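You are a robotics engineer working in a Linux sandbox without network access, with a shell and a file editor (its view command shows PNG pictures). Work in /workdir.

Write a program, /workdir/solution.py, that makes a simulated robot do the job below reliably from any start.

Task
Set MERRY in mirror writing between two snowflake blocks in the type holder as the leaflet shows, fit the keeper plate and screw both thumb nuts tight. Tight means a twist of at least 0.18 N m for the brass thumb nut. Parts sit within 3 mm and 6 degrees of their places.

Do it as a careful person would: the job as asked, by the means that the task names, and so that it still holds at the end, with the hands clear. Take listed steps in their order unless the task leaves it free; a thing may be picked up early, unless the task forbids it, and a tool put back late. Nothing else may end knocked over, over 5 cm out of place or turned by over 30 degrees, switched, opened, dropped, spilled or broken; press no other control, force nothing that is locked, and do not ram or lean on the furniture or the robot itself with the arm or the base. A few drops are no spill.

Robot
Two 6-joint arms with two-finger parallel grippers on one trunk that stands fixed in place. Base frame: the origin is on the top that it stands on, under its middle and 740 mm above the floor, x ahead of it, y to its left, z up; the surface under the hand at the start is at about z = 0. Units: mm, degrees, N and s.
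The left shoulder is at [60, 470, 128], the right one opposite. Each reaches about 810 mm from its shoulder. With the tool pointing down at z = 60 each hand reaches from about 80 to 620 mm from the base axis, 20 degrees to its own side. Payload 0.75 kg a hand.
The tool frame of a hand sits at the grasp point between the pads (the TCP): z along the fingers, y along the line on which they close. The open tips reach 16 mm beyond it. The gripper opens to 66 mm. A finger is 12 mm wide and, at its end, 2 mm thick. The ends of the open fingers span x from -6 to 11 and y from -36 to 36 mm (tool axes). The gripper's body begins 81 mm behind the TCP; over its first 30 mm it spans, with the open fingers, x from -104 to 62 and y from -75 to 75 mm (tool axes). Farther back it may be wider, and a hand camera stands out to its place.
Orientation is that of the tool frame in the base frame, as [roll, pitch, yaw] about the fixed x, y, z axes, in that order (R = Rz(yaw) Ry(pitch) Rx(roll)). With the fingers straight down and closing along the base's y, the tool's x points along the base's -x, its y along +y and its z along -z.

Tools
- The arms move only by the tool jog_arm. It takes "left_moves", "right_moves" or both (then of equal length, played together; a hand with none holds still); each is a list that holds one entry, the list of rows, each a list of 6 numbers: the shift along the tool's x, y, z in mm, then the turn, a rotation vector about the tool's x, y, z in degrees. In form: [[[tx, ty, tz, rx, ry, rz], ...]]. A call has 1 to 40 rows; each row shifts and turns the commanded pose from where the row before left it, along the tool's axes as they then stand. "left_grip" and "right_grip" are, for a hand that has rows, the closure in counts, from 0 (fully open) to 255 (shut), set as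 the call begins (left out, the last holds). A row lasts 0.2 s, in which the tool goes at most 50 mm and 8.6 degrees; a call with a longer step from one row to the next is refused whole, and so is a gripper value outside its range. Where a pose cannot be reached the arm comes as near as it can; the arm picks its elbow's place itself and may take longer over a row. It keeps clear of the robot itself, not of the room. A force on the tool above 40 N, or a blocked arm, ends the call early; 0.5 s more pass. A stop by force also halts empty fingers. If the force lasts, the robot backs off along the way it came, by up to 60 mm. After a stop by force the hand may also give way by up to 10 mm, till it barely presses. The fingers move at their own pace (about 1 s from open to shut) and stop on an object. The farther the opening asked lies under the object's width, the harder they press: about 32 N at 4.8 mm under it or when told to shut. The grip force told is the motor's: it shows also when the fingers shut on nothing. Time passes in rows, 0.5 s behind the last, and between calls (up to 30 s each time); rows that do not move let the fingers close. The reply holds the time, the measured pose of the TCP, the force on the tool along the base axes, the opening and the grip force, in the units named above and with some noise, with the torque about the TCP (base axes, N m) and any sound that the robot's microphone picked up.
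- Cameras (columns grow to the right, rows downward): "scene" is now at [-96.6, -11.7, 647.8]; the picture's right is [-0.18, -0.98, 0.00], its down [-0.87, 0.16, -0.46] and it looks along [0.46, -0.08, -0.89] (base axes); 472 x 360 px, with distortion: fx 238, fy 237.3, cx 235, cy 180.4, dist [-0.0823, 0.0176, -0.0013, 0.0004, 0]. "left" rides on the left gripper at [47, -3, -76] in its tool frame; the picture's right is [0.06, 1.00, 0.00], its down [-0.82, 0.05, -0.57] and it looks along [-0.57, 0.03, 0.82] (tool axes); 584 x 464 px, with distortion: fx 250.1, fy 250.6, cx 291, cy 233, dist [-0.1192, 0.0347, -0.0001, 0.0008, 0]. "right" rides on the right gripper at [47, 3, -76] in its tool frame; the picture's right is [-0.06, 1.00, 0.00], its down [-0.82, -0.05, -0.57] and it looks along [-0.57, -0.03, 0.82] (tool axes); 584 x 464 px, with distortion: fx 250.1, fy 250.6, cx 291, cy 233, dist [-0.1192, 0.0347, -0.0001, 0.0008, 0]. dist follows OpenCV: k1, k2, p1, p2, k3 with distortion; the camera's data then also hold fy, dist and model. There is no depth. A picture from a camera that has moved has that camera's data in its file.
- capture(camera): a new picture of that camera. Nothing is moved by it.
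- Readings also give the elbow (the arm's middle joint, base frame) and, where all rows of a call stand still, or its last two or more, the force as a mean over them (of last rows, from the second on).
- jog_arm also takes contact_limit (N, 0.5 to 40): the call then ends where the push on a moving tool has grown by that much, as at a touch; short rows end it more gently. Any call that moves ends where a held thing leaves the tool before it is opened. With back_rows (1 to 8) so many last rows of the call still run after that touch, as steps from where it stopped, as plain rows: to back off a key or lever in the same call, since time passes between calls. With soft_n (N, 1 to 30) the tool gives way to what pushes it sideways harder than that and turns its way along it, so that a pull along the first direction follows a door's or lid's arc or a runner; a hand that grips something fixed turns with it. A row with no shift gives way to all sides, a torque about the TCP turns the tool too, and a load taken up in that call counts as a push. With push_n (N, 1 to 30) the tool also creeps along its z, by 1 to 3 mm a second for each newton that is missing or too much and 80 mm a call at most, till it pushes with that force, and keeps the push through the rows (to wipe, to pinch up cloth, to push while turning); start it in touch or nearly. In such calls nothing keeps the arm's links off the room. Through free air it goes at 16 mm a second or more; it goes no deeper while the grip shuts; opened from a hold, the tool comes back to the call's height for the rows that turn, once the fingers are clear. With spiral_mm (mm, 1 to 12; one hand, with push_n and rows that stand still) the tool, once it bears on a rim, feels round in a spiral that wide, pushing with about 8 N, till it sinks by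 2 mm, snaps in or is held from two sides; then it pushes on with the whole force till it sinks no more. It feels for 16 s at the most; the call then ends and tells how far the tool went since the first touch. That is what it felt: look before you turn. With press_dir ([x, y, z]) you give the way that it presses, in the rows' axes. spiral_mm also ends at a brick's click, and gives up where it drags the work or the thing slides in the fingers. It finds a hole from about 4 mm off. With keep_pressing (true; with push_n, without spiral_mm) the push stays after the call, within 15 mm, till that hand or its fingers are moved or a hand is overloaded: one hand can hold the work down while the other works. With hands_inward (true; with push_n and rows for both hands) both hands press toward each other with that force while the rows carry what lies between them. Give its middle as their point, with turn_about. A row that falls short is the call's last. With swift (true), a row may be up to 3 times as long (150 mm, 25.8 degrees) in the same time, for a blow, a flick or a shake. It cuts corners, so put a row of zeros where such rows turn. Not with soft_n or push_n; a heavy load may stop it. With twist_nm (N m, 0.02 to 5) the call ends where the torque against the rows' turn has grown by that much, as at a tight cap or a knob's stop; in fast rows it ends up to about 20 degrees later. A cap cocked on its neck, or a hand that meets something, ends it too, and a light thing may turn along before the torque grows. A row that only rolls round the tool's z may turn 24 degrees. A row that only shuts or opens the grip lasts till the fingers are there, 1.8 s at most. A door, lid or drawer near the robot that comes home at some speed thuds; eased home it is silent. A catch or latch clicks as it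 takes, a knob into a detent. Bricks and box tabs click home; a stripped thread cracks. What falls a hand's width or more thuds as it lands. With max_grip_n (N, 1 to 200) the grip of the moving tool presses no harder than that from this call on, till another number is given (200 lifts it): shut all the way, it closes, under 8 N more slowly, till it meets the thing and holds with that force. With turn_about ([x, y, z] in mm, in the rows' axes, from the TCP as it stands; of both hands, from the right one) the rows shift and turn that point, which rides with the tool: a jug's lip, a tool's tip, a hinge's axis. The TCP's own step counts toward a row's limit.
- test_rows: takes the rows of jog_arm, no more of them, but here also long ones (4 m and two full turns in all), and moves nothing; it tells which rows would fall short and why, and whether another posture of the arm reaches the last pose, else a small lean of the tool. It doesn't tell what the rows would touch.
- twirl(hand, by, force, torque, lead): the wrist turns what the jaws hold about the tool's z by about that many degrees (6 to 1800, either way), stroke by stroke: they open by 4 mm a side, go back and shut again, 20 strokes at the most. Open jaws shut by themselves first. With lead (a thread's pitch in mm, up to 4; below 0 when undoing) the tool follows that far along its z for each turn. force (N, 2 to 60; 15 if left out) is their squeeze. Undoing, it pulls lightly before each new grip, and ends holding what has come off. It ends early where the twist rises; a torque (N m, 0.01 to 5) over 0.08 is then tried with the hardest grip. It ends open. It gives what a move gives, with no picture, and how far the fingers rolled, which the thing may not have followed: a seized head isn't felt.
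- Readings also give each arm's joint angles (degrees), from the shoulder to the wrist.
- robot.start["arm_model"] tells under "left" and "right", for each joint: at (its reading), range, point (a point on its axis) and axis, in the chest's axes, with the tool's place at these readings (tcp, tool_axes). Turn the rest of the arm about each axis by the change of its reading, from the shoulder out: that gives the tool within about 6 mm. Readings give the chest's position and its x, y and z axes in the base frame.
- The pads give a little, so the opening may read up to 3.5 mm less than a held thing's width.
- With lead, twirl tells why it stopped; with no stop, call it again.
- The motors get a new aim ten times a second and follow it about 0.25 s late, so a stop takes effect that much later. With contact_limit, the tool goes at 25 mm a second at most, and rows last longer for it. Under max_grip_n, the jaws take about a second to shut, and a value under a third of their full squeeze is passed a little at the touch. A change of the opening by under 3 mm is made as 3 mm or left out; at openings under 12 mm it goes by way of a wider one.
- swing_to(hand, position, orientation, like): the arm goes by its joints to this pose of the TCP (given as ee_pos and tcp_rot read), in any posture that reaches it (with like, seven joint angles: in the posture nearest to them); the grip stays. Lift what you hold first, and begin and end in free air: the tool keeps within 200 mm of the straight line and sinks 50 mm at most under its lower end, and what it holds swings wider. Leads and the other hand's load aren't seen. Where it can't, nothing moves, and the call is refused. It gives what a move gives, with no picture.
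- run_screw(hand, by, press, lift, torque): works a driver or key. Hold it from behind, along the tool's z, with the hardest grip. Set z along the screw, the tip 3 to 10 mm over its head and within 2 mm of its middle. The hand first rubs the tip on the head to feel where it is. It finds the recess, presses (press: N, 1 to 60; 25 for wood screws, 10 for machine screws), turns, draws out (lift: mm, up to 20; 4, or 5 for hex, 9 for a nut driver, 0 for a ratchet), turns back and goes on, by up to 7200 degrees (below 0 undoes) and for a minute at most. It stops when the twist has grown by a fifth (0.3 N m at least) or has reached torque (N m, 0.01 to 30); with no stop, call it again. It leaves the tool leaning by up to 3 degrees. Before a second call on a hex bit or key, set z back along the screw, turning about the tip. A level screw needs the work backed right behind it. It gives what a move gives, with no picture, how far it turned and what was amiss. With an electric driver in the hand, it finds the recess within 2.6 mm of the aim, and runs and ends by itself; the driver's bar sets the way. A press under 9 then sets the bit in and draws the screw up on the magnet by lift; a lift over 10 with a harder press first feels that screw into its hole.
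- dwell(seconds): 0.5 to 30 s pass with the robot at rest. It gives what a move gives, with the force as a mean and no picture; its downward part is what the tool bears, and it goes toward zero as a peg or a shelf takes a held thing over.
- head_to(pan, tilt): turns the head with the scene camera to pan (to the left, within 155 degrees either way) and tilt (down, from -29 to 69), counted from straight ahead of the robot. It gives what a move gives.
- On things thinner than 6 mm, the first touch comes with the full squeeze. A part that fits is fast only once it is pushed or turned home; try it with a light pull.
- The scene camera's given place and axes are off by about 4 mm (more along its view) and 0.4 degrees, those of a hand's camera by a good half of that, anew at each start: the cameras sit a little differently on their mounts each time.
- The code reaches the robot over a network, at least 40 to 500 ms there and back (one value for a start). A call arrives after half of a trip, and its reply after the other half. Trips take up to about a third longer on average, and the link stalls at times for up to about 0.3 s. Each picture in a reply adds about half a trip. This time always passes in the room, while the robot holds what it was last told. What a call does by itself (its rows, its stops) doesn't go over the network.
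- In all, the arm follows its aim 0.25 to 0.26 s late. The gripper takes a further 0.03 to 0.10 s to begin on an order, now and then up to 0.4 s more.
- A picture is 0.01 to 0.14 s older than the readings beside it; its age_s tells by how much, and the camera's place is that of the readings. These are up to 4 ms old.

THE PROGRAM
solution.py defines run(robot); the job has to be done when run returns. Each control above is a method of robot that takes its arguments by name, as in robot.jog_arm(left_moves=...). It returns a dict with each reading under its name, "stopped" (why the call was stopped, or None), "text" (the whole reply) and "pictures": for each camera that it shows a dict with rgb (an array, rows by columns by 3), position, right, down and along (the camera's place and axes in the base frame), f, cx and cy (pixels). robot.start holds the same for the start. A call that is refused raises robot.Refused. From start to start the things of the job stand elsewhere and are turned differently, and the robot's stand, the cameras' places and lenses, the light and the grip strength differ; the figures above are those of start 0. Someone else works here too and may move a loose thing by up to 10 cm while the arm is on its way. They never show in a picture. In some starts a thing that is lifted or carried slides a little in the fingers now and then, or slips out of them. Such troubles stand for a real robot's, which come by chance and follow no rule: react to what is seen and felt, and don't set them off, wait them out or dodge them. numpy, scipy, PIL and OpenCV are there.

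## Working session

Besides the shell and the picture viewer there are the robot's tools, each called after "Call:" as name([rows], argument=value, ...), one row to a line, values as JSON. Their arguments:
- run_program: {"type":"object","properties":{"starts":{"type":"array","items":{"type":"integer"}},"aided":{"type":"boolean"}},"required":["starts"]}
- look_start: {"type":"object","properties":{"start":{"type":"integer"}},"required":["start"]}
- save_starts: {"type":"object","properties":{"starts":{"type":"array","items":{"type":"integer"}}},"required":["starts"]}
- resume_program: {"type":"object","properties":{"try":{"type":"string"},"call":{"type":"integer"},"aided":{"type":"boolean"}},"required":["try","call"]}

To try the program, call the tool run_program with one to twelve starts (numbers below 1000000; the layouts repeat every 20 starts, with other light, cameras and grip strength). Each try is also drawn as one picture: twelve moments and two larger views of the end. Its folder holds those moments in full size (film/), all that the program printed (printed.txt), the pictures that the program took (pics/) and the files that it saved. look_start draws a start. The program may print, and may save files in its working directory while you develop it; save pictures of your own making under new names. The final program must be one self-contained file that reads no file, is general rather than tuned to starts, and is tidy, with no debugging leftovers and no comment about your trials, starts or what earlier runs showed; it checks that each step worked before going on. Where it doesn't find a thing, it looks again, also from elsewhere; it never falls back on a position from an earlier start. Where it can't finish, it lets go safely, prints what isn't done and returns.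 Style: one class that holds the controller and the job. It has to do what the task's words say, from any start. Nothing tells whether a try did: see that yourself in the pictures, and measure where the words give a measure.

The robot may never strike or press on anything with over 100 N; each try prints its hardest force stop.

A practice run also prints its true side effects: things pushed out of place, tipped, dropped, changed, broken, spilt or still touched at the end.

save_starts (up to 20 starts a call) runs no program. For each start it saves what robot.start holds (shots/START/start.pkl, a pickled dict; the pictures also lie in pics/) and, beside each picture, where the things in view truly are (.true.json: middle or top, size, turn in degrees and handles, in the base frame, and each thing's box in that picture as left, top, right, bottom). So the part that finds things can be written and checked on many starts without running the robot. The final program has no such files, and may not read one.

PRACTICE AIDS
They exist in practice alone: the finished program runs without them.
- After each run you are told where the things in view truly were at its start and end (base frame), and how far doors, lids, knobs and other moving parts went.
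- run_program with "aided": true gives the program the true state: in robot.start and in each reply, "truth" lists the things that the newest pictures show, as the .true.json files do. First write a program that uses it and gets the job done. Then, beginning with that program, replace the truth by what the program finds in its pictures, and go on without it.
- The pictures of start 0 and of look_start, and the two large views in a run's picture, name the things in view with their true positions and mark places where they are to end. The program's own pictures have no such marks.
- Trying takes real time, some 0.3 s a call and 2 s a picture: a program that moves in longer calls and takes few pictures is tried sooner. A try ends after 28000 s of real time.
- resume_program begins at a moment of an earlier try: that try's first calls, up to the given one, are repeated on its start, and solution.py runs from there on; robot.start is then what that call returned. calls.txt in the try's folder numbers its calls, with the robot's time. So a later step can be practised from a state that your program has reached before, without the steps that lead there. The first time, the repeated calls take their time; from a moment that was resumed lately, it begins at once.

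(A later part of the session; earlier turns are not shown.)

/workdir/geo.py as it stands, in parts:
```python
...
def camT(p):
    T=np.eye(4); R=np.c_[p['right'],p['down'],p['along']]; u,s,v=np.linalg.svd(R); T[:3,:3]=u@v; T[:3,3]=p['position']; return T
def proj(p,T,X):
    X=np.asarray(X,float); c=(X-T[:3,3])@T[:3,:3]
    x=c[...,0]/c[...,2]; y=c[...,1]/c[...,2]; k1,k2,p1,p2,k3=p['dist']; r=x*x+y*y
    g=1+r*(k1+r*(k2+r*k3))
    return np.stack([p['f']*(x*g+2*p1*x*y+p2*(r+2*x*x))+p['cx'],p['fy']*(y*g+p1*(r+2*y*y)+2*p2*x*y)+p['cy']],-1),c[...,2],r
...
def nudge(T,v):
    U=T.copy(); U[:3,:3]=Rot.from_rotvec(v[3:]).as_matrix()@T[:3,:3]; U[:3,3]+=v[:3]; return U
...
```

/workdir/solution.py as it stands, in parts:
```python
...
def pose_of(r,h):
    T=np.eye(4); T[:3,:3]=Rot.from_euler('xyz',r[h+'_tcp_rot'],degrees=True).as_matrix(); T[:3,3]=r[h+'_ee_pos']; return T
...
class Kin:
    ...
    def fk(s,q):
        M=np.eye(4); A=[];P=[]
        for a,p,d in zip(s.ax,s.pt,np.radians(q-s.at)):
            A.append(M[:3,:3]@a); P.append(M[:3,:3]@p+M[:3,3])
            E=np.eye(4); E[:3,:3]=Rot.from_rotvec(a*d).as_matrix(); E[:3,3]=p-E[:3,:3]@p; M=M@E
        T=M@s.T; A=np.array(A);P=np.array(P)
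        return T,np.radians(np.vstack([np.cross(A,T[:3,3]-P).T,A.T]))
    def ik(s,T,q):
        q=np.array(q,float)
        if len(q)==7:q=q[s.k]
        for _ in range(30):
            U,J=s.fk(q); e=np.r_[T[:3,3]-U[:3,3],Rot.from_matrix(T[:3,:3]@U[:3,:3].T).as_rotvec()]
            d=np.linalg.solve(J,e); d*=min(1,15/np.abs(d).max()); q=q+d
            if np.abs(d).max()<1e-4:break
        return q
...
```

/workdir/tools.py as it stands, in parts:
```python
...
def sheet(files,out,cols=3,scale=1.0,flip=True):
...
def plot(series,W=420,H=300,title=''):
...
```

View /workdir/tmp/a.png

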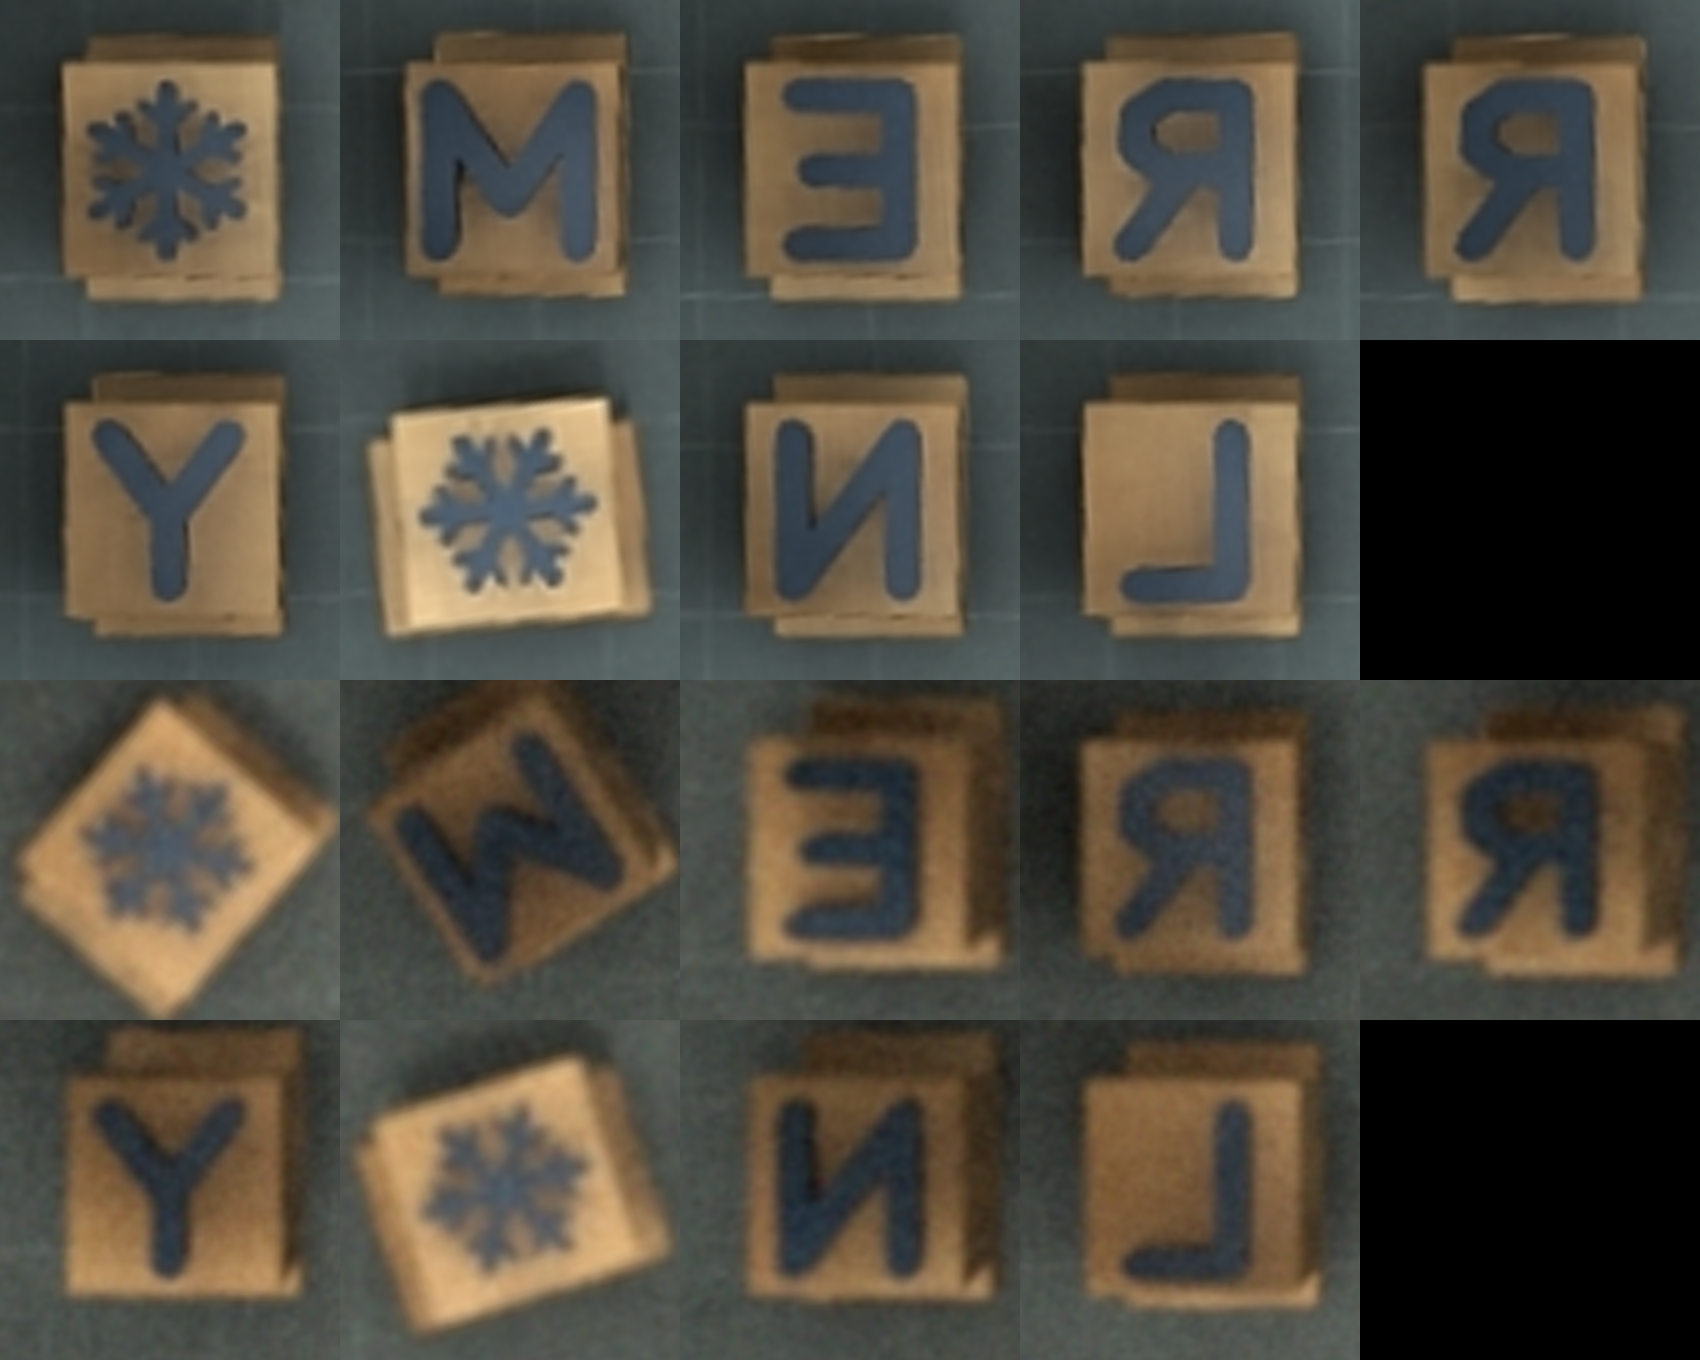

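```bash
cd /workdir && cat an4.py; ls runs/004_start0; cat runs/004_start0/calls.txt | head -30; cat an3.py | head -40
```

```text
from geo import *; from kin import *; import tools
np.set_printoptions(suppress=True,linewidth=200)
ims=[]
for h in('left','right'):
  acc=[]
  for s in range(20):
    st=pickle.load(open(f'shots/{s}/start.pkl','rb')); p=st['pictures'][h]
    M=np.linalg.inv(pose_of(st,h))@camT(p); acc.append(np.r_[M[:3,3],np.degrees(Rot.from_matrix(M[:3,:3]).as_rotvec())])
    if s in(0,2,4):
      for sg in(-1,1):
        xs=np.arange(-15,25,.1); zs=np.arange(-30,25,.1)
        X=np.zeros((len(zs),len(xs),3)); X[...,0]=xs[None]; X[...,2]=zs[:,None]; X[...,1]=sg*33
        uv=proj(p,M,X)[0].astype('f4')
        im=cv2.remap(p['rgb'],uv[...,0],uv[...,1],cv2.INTER_CUBIC)[...,::-1]
        im=(255*(im/255.)**0.5).astype('u1')
        for x in range(-15,25,5):
            for z in range(-30,25,5): cv2.circle(im,(int((x+15)*10),int((z+30)*10)),3 if x==0==z else 1,(0,0,255),-1)
        ims.append(im)
  print(h,np.mean(acc,0).round(3),np.std(acc,0).round(3))
tools.sheet(ims,'tmp/a.png',6,0.75,False)
calls.txt
film
film.png
log.pkl
pics
printed.txt
solution.py
1 2.8 s jog_arm
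2 5.3 s jog_arm
3 6.9 s jog_arm
4 7.0 s capture
5 7.8 s jog_arm
6 8.6 s jog_arm
7 9.3 s jog_arm
8 9.4 s capture
9 10.2 s jog_arm
10 11.0 s jog_arm
11 11.8 s jog_arm
12 12.5 s jog_arm
13 12.6 s capture
14 13.4 s jog_arm
15 14.2 s jog_arm
16 14.9 s jog_arm
17 15.7 s jog_arm
18 15.8 s capture
19 16.6 s jog_arm
20 17.4 s jog_arm
21 18.1 s jog_arm
22 18.9 s jog_arm
23 19.0 s capture
24 19.8 s jog_arm
25 20.6 s jog_arm
26 21.3 s jog_arm
27 22.1 s jog_arm
28 22.1 s capture
29 23.0 s jog_arm
30 23.8 s jog_arm
from geo import *; from kin import *; import tools
np.set_printoptions(suppress=True,linewidth=200)
ims=[]
for s in (0,1,11):
    st,log=pickle.load(open(f'runs/004_start{s}/log.pkl','rb')); K=Kin(st,'left')
    L=log[2:]
    qc=np.array([K.ik(T,r['left_joint angles']) for h,T,r,c in L]); qr=np.array([K.ik(pose_of(r,'left'),r['left_joint angles']) for h,T,r,c in L])
    tau=np.array([np.degrees(K.fk(q)[1]).T@np.r_[np.array(r['left_force'])/1000,r['left_wrist_torque']] for q,(h,T,r,c) in zip(qr,L)])
    for j in range(6):
        ims.append(tools.plot([(qc[:,j]-qr[:,j],tau[:,j])],300,300,f'j{j}'))
    print([np.polyfit(np.radians(qc[:,j]-qr[:,j]),tau[:,j],1).round(2) for j in range(6)])
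tools.sheet(ims,'tmp/a.png',6,1,False)
st=pickle.load(open('shots/0/start.pkl','rb'))
log=pickle.load(open('runs/003_start0/log.pkl','rb'))
prev={}
for h,T,r,c in log:
    K=Kin(st,h); qc=K.ik(T,r[h+'_joint angles']); qr=K.ik(pose_of(r,h),r[h+'_joint angles'])
    tau=np.degrees(K.fk(qr)[1]).T@np.r_[np.array(r[h+'_force'])/1000,r[h+'_wrist_torque']]
    print(h,(qr-prev.get(h,qr)).round(0),(qc-qr).round(2),tau.round(2)); prev[h]=qr
```

```bash
cd /workdir && sed -n '/^def run/,$p' runs/004_start0/solution.py; cat > h1.py <<'E'
from geo import *; from kin import *; import tools
np.set_printoptions(suppress=True,linewidth=200)
ims=[]
for s in (0,1,11):
    st,log=pickle.load(open(f'runs/004_start{s}/log.pkl','rb')); K=Kin(st,'left')
    L=log[2:]
    qc=np.array([K.ik(T,r['left_joint angles']) for h,T,r,c in L]); qr=np.array([K.ik(pose_of(r,'left'),r['left_joint angles']) for h,T,r,c in L])
    for j in range(6):
        ims.append(tools.plot([(qc[:,j],qc[:,j]-qr[:,j])],310,300,f'j{j}'))
tools.sheet(ims,'tmp/a.png',6,1,False)
ims=[]
for h in ('left','right'):
  for j in range(6):
    ser=[]
    im=np.full((300,310,3),255,'u1')
    for si,s in enumerate((2,5,8,12,13)):
        st,log=pickle.load(open(f'runs/005_start{s}/log.pkl','rb')); K=Kin(st,h)
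        L=[l for l in log if l[1]==h]
        qc=np.array([K.ik(T,r[h+'_joint angles']) for _,_,T,r,c in L]); qr=np.array([K.ik(pose_of(r,h),r[h+'_joint angles']) for _,_,T,r,c in L])
        d=np.diff(qr,axis=0)[:,j]; e=(qc-qr)[1:,j]
        rad=np.array([np.linalg.norm(K.fk(q)[0][:2,3]-K.pt[0][:2]) for q in qr[1:]])
        for dd,ee,rr in zip(d,e,rad):
            if abs(dd)>1: cv2.circle(im,(int((rr-200)*.7),int(150-ee*60)),3,[(255,0,0),(0,0,255),(0,150,0),(0,0,0),(200,0,200)][si],-1 if dd>0 else 1)
    for v in(-2,-1,0,1,2): cv2.line(im,(0,150-60*v),(310,150-60*v),(200,200,200))
    cv2.line(im,(0,0),(0,300),0)
    ims.append(im)
tools.sheet(ims,'tmp/b.png',6,1,False)
cv2.imwrite('tmp/a.png',np.vstack([cv2.imread('tmp/a.png'),cv2.imread('tmp/b.png')]))
E
python3 h1.py
```

```text
def run(robot):
    log=[]; st=robot.start
    cmd={h:pose_of(st,h) for h in('left','right')}
    def go(h,T,pic=False,**kw):
        r=robot.jog_arm(**{h+'_moves':[rows(cmd[h],T)]},**kw); cmd[h]=T
        log.append((h,T,r,robot.capture(camera=h) if pic else None)); return r
    hy=[t for t in st['truth'] if 'holder' in t['name']][0]['centre']
    go('right',mk([300,-400,220],0,0))
    h='left'; K=Kin(st,h)
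    go(h,mk([hy[0],hy[1]+100,150],60,10))
    T0=mk([hy[0],hy[1],75],90,20)
    r=go(h,T0,True)
    q0=K.ik(T0,r[h+'_joint angles'])
    s=np.r_[np.arange(0,10),np.arange(10,-10,-1),np.arange(-10,11)]/10
    amp=np.array([1.,1,-1.5,2,2,2])
    for i,v in enumerate(s):
        go(h,K.fk(q0+v*amp)[0],i%4==2)
    for i in range(3):
        r=robot.dwell(seconds=3); log.append((h,cmd[h],r,None))
    pickle.dump((st,log),open('log.pkl','wb'))
```

View /workdir/tmp/a.png

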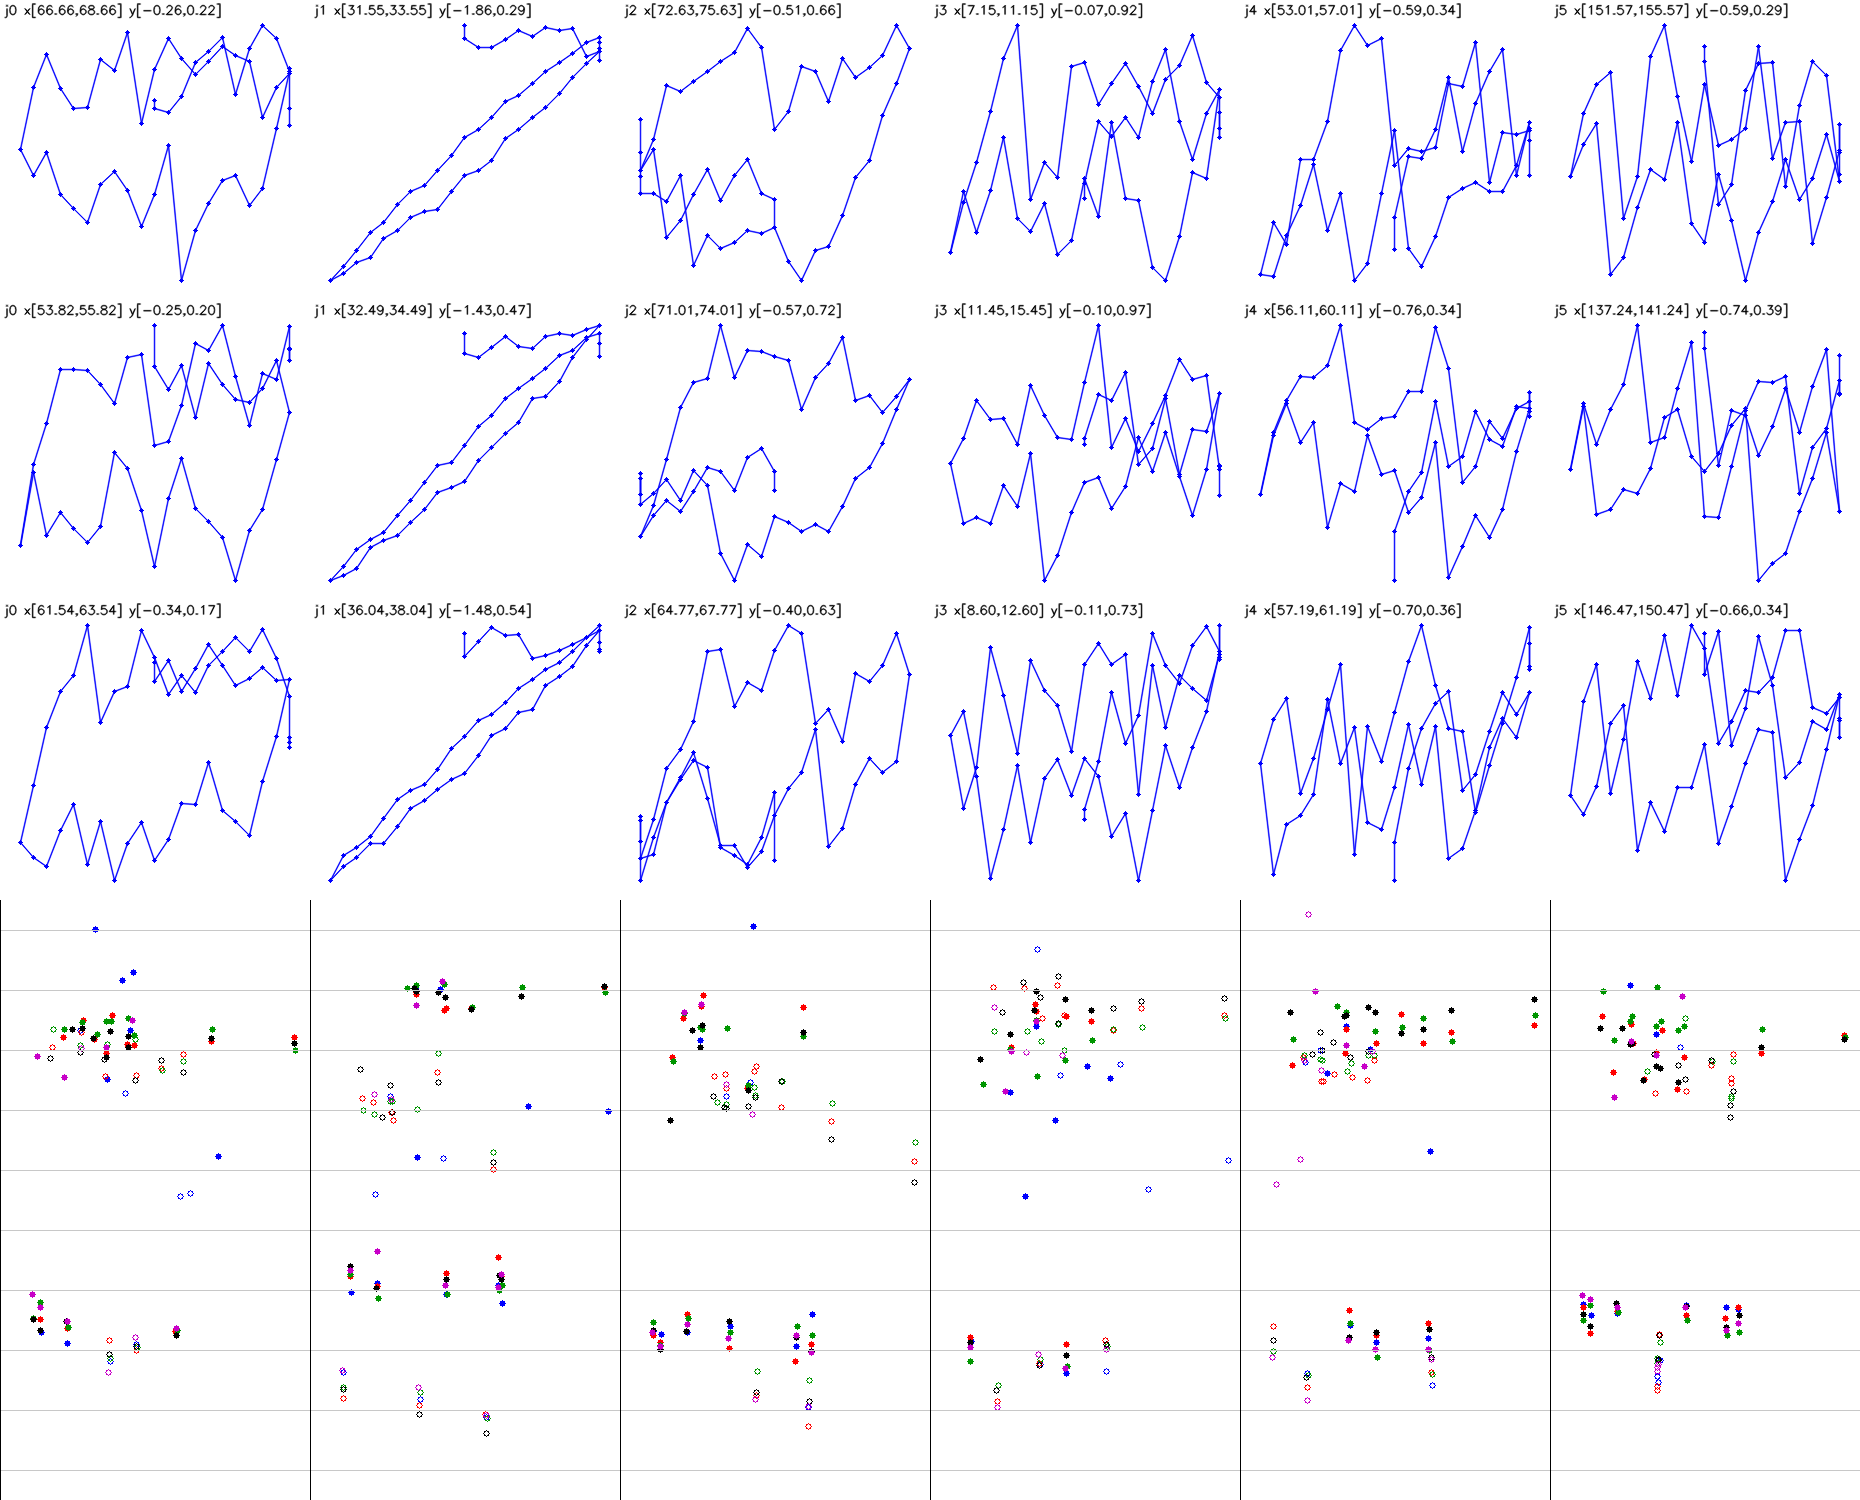

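```bash
cd /workdir && cat > f1.py <<'E'
from geo import *; from kin import *; import tools
ims=[]
for h in('left','right'):
  for s in (0,8):
    st=pickle.load(open(f'shots/{s}/start.pkl','rb')); p=st['pictures'][h]
    M=np.linalg.inv(pose_of(st,h))@camT(p)
    x0,y0,k=120,120,3
    im=p['rgb'][y0:y0+200,x0:x0+320,::-1]
    im=cv2.resize((255*(im/255.)**0.5).astype('u1'),None,fx=k,fy=k,interpolation=cv2.INTER_CUBIC)
    for sg in(-1,1):
        for x in range(-10,16,5):
            for z in range(-25,20,5):
                u=(proj(p,M,[x,sg*33,z+1])[0]-[x0,y0]+.5)*k-.5
                cv2.circle(im,tuple(np.round(u).astype(int)),3 if x==0 and z==15 else 1,(0,0,255),-1)
    ims.append(im)
tools.sheet(ims,'tmp/a.png',2,1,False)
E
python3 f1.py
```

```text
(no output)
```

View /workdir/tmp/a.png

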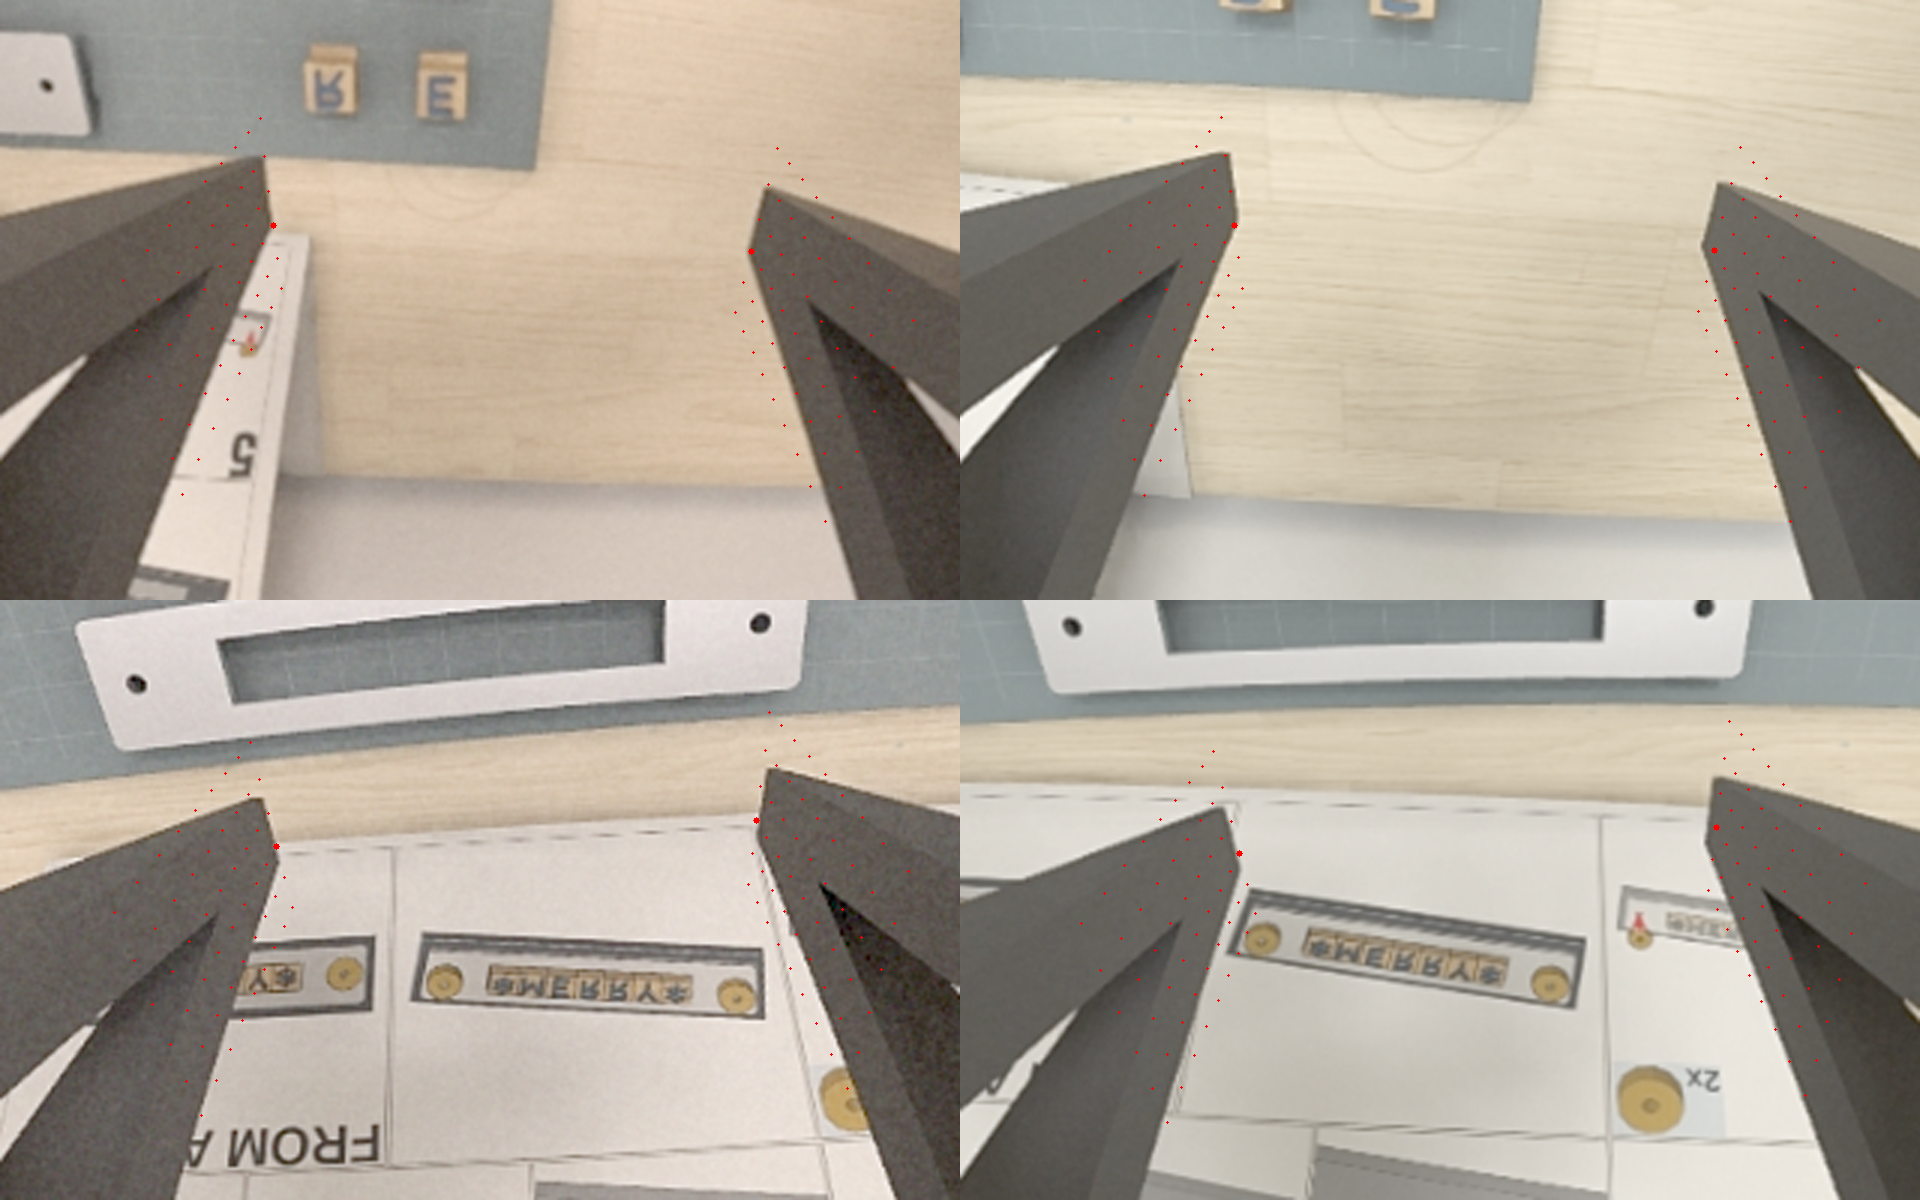

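```bash
cd /workdir && cat > f2.py <<'E'
from geo import *; from kin import *; import tools
np.set_printoptions(suppress=True,linewidth=200,precision=2)
def fingers(P,gap=66):
    x1,x2,zt,a,t0,b,a2=P; pts=[];tan=[]
    for s in(-1,1):
        y=s*gap/2
        segs=[((x1-a*30,y,zt-30),(x1,y,zt),14),((x1,y,zt),(x2,y,zt),7),((x2,y+s*t0,zt),(x2+a*30,y+s*(t0+b*30),zt-30),14)]
        for A,B,n in segs:
            A=np.array(A);B=np.array(B); t=np.linspace(0,1,n+2)[1:-1,None]
            pts.append(A+t*(B-A)); tan.append(np.tile(s*(B-A)/np.linalg.norm(B-A),(n,1)))
    return np.vstack(pts),np.vstack(tan)
def trace(p,g,T,X,t,reach):
    uv=proj(p,T,X)[0]; d=proj(p,T,X+.1*t)[0]-uv; d/=np.linalg.norm(d,axis=1)[:,None]; n=np.c_[-d[:,1],d[:,0]]
    o=np.arange(-reach-1,reach+1.01,.5)
    S=(uv[:,None]+n[:,None]*o[None,:,None]).astype('f4')
    v=ndi.map_coordinates(g,[S[...,1],S[...,0]],order=3,mode='nearest')
    e=(v[:,2:]-v[:,:-2])
    k=np.clip(e[:,1:-1].argmax(1)+1,1,e.shape[1]-2); i=np.arange(len(k))
    a,b,c=e[i,k-1],e[i,k],e[i,k+1]
    off=o[k+1]+.5*np.clip(.5*(a-c)/np.minimum(a-2*b+c,-1e-6),-1,1)
    return uv+n*off[:,None],n,b
def calib(p,M,P):
    g=cv2.GaussianBlur(p['rgb'].astype('f4').mean(2),(0,0),.8); g=np.sqrt(g+4)
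    X,t=fingers(P); T=M.copy()
    for reach in(12,5,2.5):
        uv,n,w=trace(p,g,T,X,t,reach)
        f=lambda v:((proj(p,nudge(T,np.r_[v,0,0,0]),X)[0]-uv)*n).sum(1)
        r=opt.least_squares(f,np.zeros(3),loss='cauchy',f_scale=reach/8); T=nudge(T,np.r_[r.x,0,0,0])
    return T,uv,n,r.fun
if __name__=='__main__':
  P=np.array([-1,9.5,16,.15,0.5,.35,0])
  pics=[]
  for h in('left','right'):
    for s in range(20):
        st=pickle.load(open(f'shots/{s}/start.pkl','rb')); p=st['pictures'][h]
        pics.append((h,s,p,np.linalg.inv(pose_of(st,h))@camT(p)))
  for it in range(4):
    fits=[calib(p,M,P) for h,s,p,M in pics]
    def f(v):
        X,_=fingers(v[:7]); o=v[7:].reshape(-1,6); out=[]
        for (h,s,p,M),(T,uv,n,_),d in zip(pics,fits,o):
            out.append(((proj(p,nudge(M,np.r_[d[:3],np.radians(d[3:])]),X)[0]-uv)*n).sum(1))
        return np.r_[np.concatenate(out),(o/[2,2,2,.2,.2,.2]).ravel()*.3]
    v0=np.r_[P,np.concatenate([np.r_[T[:3,3]-M[:3,3],0,0,0] for (h,s,p,M),(T,*_) in zip(pics,fits)])]
    r=opt.least_squares(f,v0,loss='soft_l1',f_scale=.3,max_nfev=8); P=r.x[:7]
    print(P,np.median(abs(r.fun)))
  o=r.x[7:].reshape(-1,6); print(o[:20].mean(0),o[20:].mean(0),o.std(0)); print(np.c_[o[:20],o[20:]])
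  print(r.fun[:40*70].reshape(40,70)[:20].mean(0)); print(r.fun[:40*70].reshape(40,70)[20:].mean(0))
E
python3 f2.py
```

```text
[  0.22  10.87  18.79   0.16  -0.24   0.32 337.73] 1.0942066969058857
[   0.66   10.39   19.66    0.17    3.58    0.33 1360.73] 1.0584473421316105
[   1.34   10.87   22.33    0.18    3.41    0.32 2722.27] 1.1390494086895626
[   2.02   10.37   22.67    0.21    7.09    0.29 5445.11] 1.1050827303994835
[ 0.24 -0.93 -0.65 -0.04 -0.08  0.09] [-0.61 -0.11 -0.78  0.16  0.18  0.04] [2.76 2.27 7.14 0.51 0.63 0.35]
[[ -0.14  -3.2   -0.64   0.19  -0.04   0.28   0.29   2.39  -6.33   0.66   0.18   0.45]
 [  2.08   1.76 -12.29   0.84   0.02   0.39   3.02  -0.75   2.08   0.08   0.16  -0.13]
 [ -2.8    1.01  15.97  -0.25  -0.05  -0.34  -2.64   1.14   8.18   1.3   -0.03   0.24]
 [  0.91  -3.87  -1.74  -0.62  -0.56  -0.36   1.19   3.42   1.4    1.54   0.73   0.25]
 [  5.52   0.87  -6.08  -0.2   -1.66   0.8   -1.12  -1.09   2.94  -0.24  -0.13   0.34]
 [  0.93  -4.9    1.49  -0.57   0.78   0.45   3.58   1.17  -6.38   0.2   -0.08  -0.19]
 [ -0.56  -1.55 -16.22   0.02   0.34  -0.55   1.42  -4.16  -3.53  -0.01  -0.01   0.24]
 [  0.66  -3.94   6.11  -0.51  -0.04  -0.05  -2.41  -0.83  -6.83   0.25   0.43  -0.09]
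 [  2.45   1.8    2.68   0.92   0.15   0.98  -1.08  -1.18 -21.38   0.04   1.29  -0.2 ]
 [  2.31   1.58   3.89   0.2   -1.74   0.15   0.07  -0.81  -5.18   0.19  -0.19  -0.54]
 [ -2.15  -5.22  -1.24  -0.45   0.32  -0.14  -0.62   0.72   8.39   0.22  -0.23   0.04]
 [ -0.24  -1.4   -8.06  -0.09   0.8    0.22  -1.21  -1.92  -1.05  -0.09   0.28  -0.23]
 [ -3.56   0.45   6.36   0.5    0.16  -0.04  -1.86  -1.13  11.01   0.42  -0.66   0.21]
 [ -1.36  -1.64  -7.89  -0.12   0.4   -0.19   3.07  -1.9   -2.48  -1.32   0.04   0.08]
 [  1.16   1.35   2.2   -0.23   0.4   -0.28   3.17   0.7    0.28  -0.02  -0.41  -0.26]
 [  0.8   -1.56  -3.46  -0.    -0.31   0.17  -7.65   2.11   4.36   0.19   1.36   0.81]
 [ -0.33  -1.79   0.91  -0.47  -0.03   0.13   0.67   2.21   2.16  -0.19  -0.93  -0.19]
 [  0.89  -2.7    4.61  -0.16  -0.56   0.18  -6.94  -0.71   3.51  -0.09   1.03  -0.44]
 [  4.02   2.54  -6.58   0.27   0.03   0.12  -0.84   2.44   0.2    0.17   0.8    0.12]
 [ -5.79   1.8    7.02  -0.05  -0.04  -0.15  -2.39  -3.92  -6.96  -0.13  -0.05   0.23]]
[-0.04 -0.21 -0.07  0.41  0.9  -0.25  0.17  0.28  0.53  0.01 -0.28  0.23 -0.47 -0.4   0.38  0.04 -0.28  0.26  0.4  -0.17 -0.06  0.59  0.6   0.51  0.32  0.19  0.21  0.11  0.22 -0.2  -0.06 -0.23  0.13
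  0.46  0.18  0.09 -0.83 -0.23 -0.28 -0.41 -0.03  0.27 -0.15 -0.32 -0.04  0.1  -0.29  0.77  0.71  0.41 -0.08  0.16 -0.08  0.1  -0.05 -0.29  1.07  0.69  0.08  0.07 -0.25 -0.16  0.18  0.01 -0.38  0.32
 -0.09 -0.12  0.53 -0.28]
[-0.35 -0.25 -0.04 -0.8   0.66 -0.14  0.62  0.18  0.26  0.07 -0.07  0.27  0.04 -0.62  0.13  0.2   0.85  0.24 -0.03 -0.51  0.2   0.52  0.5   0.06  0.19 -0.22 -0.27 -0.28 -0.06 -0.49 -0.38 -0.32  0.29
 -0.22 -0.41 -0.06 -0.24 -0.43 -0.37 -0.68  0.49  0.27 -0.75 -0.51  0.56 -0.11  0.25  0.23 -0.13 -0.04 -0.92  0.33 -0.01  0.17 -0.34  0.81  0.37 -0.56 -0.74  0.    0.03 -0.28  0.19  0.11  0.16 -0.46
 -0.83  0.05  0.11  0.22]
```

```bash
cd /workdir && sed -i 's/tan.append(np.tile(s\*(B-A)/tan.append(np.tile(-s*(B-A)/' f2.py && cat >> f2.py <<'E'
  ims=[]
  for k in (0,8,20,28):
    h,s,p,M=pics[k]; T,uv,n,res=fits[k]
    x0,y0,z=120,120,3
    im=p['rgb'][y0:y0+200,x0:x0+320,::-1]
    im=cv2.resize((255*(im/255.)**0.5).astype('u1'),None,fx=z,fy=z,interpolation=cv2.INTER_CUBIC)
    for u in uv: cv2.circle(im,tuple(np.round((u-[x0,y0]+.5)*z-.5).astype(int)),2,(0,255,0),-1)
    for u in proj(p,T,fingers(P)[0])[0]: cv2.circle(im,tuple(np.round((u-[x0,y0]+.5)*z-.5).astype(int)),1,(0,0,255),-1)
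    ims.append(im)
  tools.sheet(ims,'tmp/a.png',2,1,False)
E
python3 f2.py
```

```text
[-0.99  9.5  16.    0.18  0.5   0.42  0.  ] 0.2860718708837623
[-0.93  9.32 16.1   0.18 -0.25  0.51 -0.  ] 0.1006343200142049
[-0.88  9.73 16.17  0.18 -1.64  0.52  0.  ] 0.09373859121941418
[-0.82 10.07 16.28  0.17 -2.79  0.53  0.  ] 0.09499501321849552
[ 0.12  0.62  0.12  0.08  0.07 -0.09] [ 0.27 -0.21  1.05 -0.2   0.04 -0.03] [2.04 1.14 2.39 0.2  0.1  0.15]
[[-0.55  0.49 -0.14  0.18  0.02 -0.17  1.52 -0.38  1.2  -0.1  -0.18 -0.09]
 [-0.22  0.75 -0.05  0.1   0.02 -0.16  1.31  0.13 -1.06 -0.36  0.11 -0.06]
 [ 2.84  0.13 -0.15  0.08 -0.07 -0.11  1.66  2.01 -0.57 -0.35  0.18 -0.17]
 [-0.7   1.56  3.14 -0.16  0.06 -0.03  0.39 -1.06  1.92  0.   -0.07 -0.07]
 [ 0.06  0.74  0.61  0.19  0.08 -0.07 -0.77  0.42  7.   -0.27 -0.07  0.06]
 [ 3.48 -0.02 -2.39 -0.02 -0.08  0.05 -0.54  0.45  3.3  -0.18 -0.09 -0.18]
 [-1.8  -0.23  2.94  0.24  0.21  0.07  2.23  0.19 -0.9  -0.33  0.07  0.11]
 [ 2.6   0.88 -1.99  0.01  0.09  0.03 -3.17  0.2   0.18 -0.36  0.15 -0.08]
 [ 0.16  0.78 -3.33  0.19  0.05 -0.2   2.1   0.43 -0.85 -0.29  0.    0.07]
 [ 0.34 -1.2  -2.53  0.04  0.21  0.18 -0.58  0.57  1.25 -0.16  0.24 -0.08]
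 [-1.74  2.2   4.63 -0.2   0.14 -0.03 -1.27 -1.92  1.16  0.01  0.2  -0.01]
 [-1.33  1.96 -1.11  0.09  0.01  0.03 -2.14 -0.68  0.57 -0.19  0.01 -0.05]
 [-3.41 -0.03  2.38  0.34  0.19 -0.25  3.71 -0.14  0.73 -0.16  0.02  0.04]
 [-4.23  2.73  4.3  -0.2   0.11  0.06  1.66  0.71 -1.02 -0.48 -0.06  0.06]
 [ 4.11  0.57 -5.26  0.29  0.   -0.44  0.96 -1.94  2.91 -0.12  0.21  0.13]
 [ 0.71  0.26  0.12  0.03 -0.05 -0.    1.02 -0.56  0.61 -0.06  0.03 -0.22]
 [-1.56  0.3   2.19  0.06  0.11  0.09  1.69 -1.86 -3.18 -0.11  0.01  0.06]
 [ 1.61  1.72 -0.83 -0.05  0.05 -0.44 -4.14  0.04  3.53 -0.12 -0.02  0.05]
 [ 0.54 -0.37 -0.36  0.23  0.22  0.02  1.6   1.51  1.09 -0.21  0.   -0.32]
 [ 1.42 -0.75  0.31  0.18  0.06 -0.34 -1.76 -2.37  3.22 -0.09  0.01  0.2 ]]
[ 0.03 -0.05 -0.01  0.    0.03  0.04  0.01  0.03  0.01  0.01 -0.03 -0.09 -0.06 -0.07 -0.08 -0.05 -0.01  0.02 -0.01 -0.    0.01  0.37 -0.12 -0.2  -0.23 -0.2  -0.19 -0.05 -0.05 -0.02 -0.    0.09  0.09
  0.13  0.21 -0.01 -0.01 -0.01 -0.01  0.   -0.   -0.01 -0.04 -0.04 -0.03 -0.01 -0.01 -0.02 -0.01  0.04  0.04  0.05  0.03  0.03  0.03 -0.05  0.63  0.29  0.05 -0.01  0.    0.   -0.01 -0.05 -0.06 -0.06
 -0.03 -0.06 -0.06 -0.11]
[-0.3  -0.2  -0.02 -0.07 -0.41 -0.1  -0.51 -0.11  0.02 -0.02 -0.03  0.08  0.11  0.1   0.04  0.07  0.03  0.02  0.02  0.   -0.02  0.44  0.12  0.04  0.01 -0.06 -0.02  0.01 -0.02 -0.02 -0.09 -0.21 -0.08
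 -0.1  -0.13  0.1   0.22  0.23  0.13  0.1   0.   -0.11 -0.02 -0.17 -0.17 -0.06 -0.06 -0.08 -0.12 -0.13 -0.13 -0.06 -0.08 -0.01 -0.    0.01  0.27 -0.13 -0.17 -0.15 -0.13 -0.07 -0.04 -0.03  0.01  0.03
  0.06  0.13  0.19  0.23]
```

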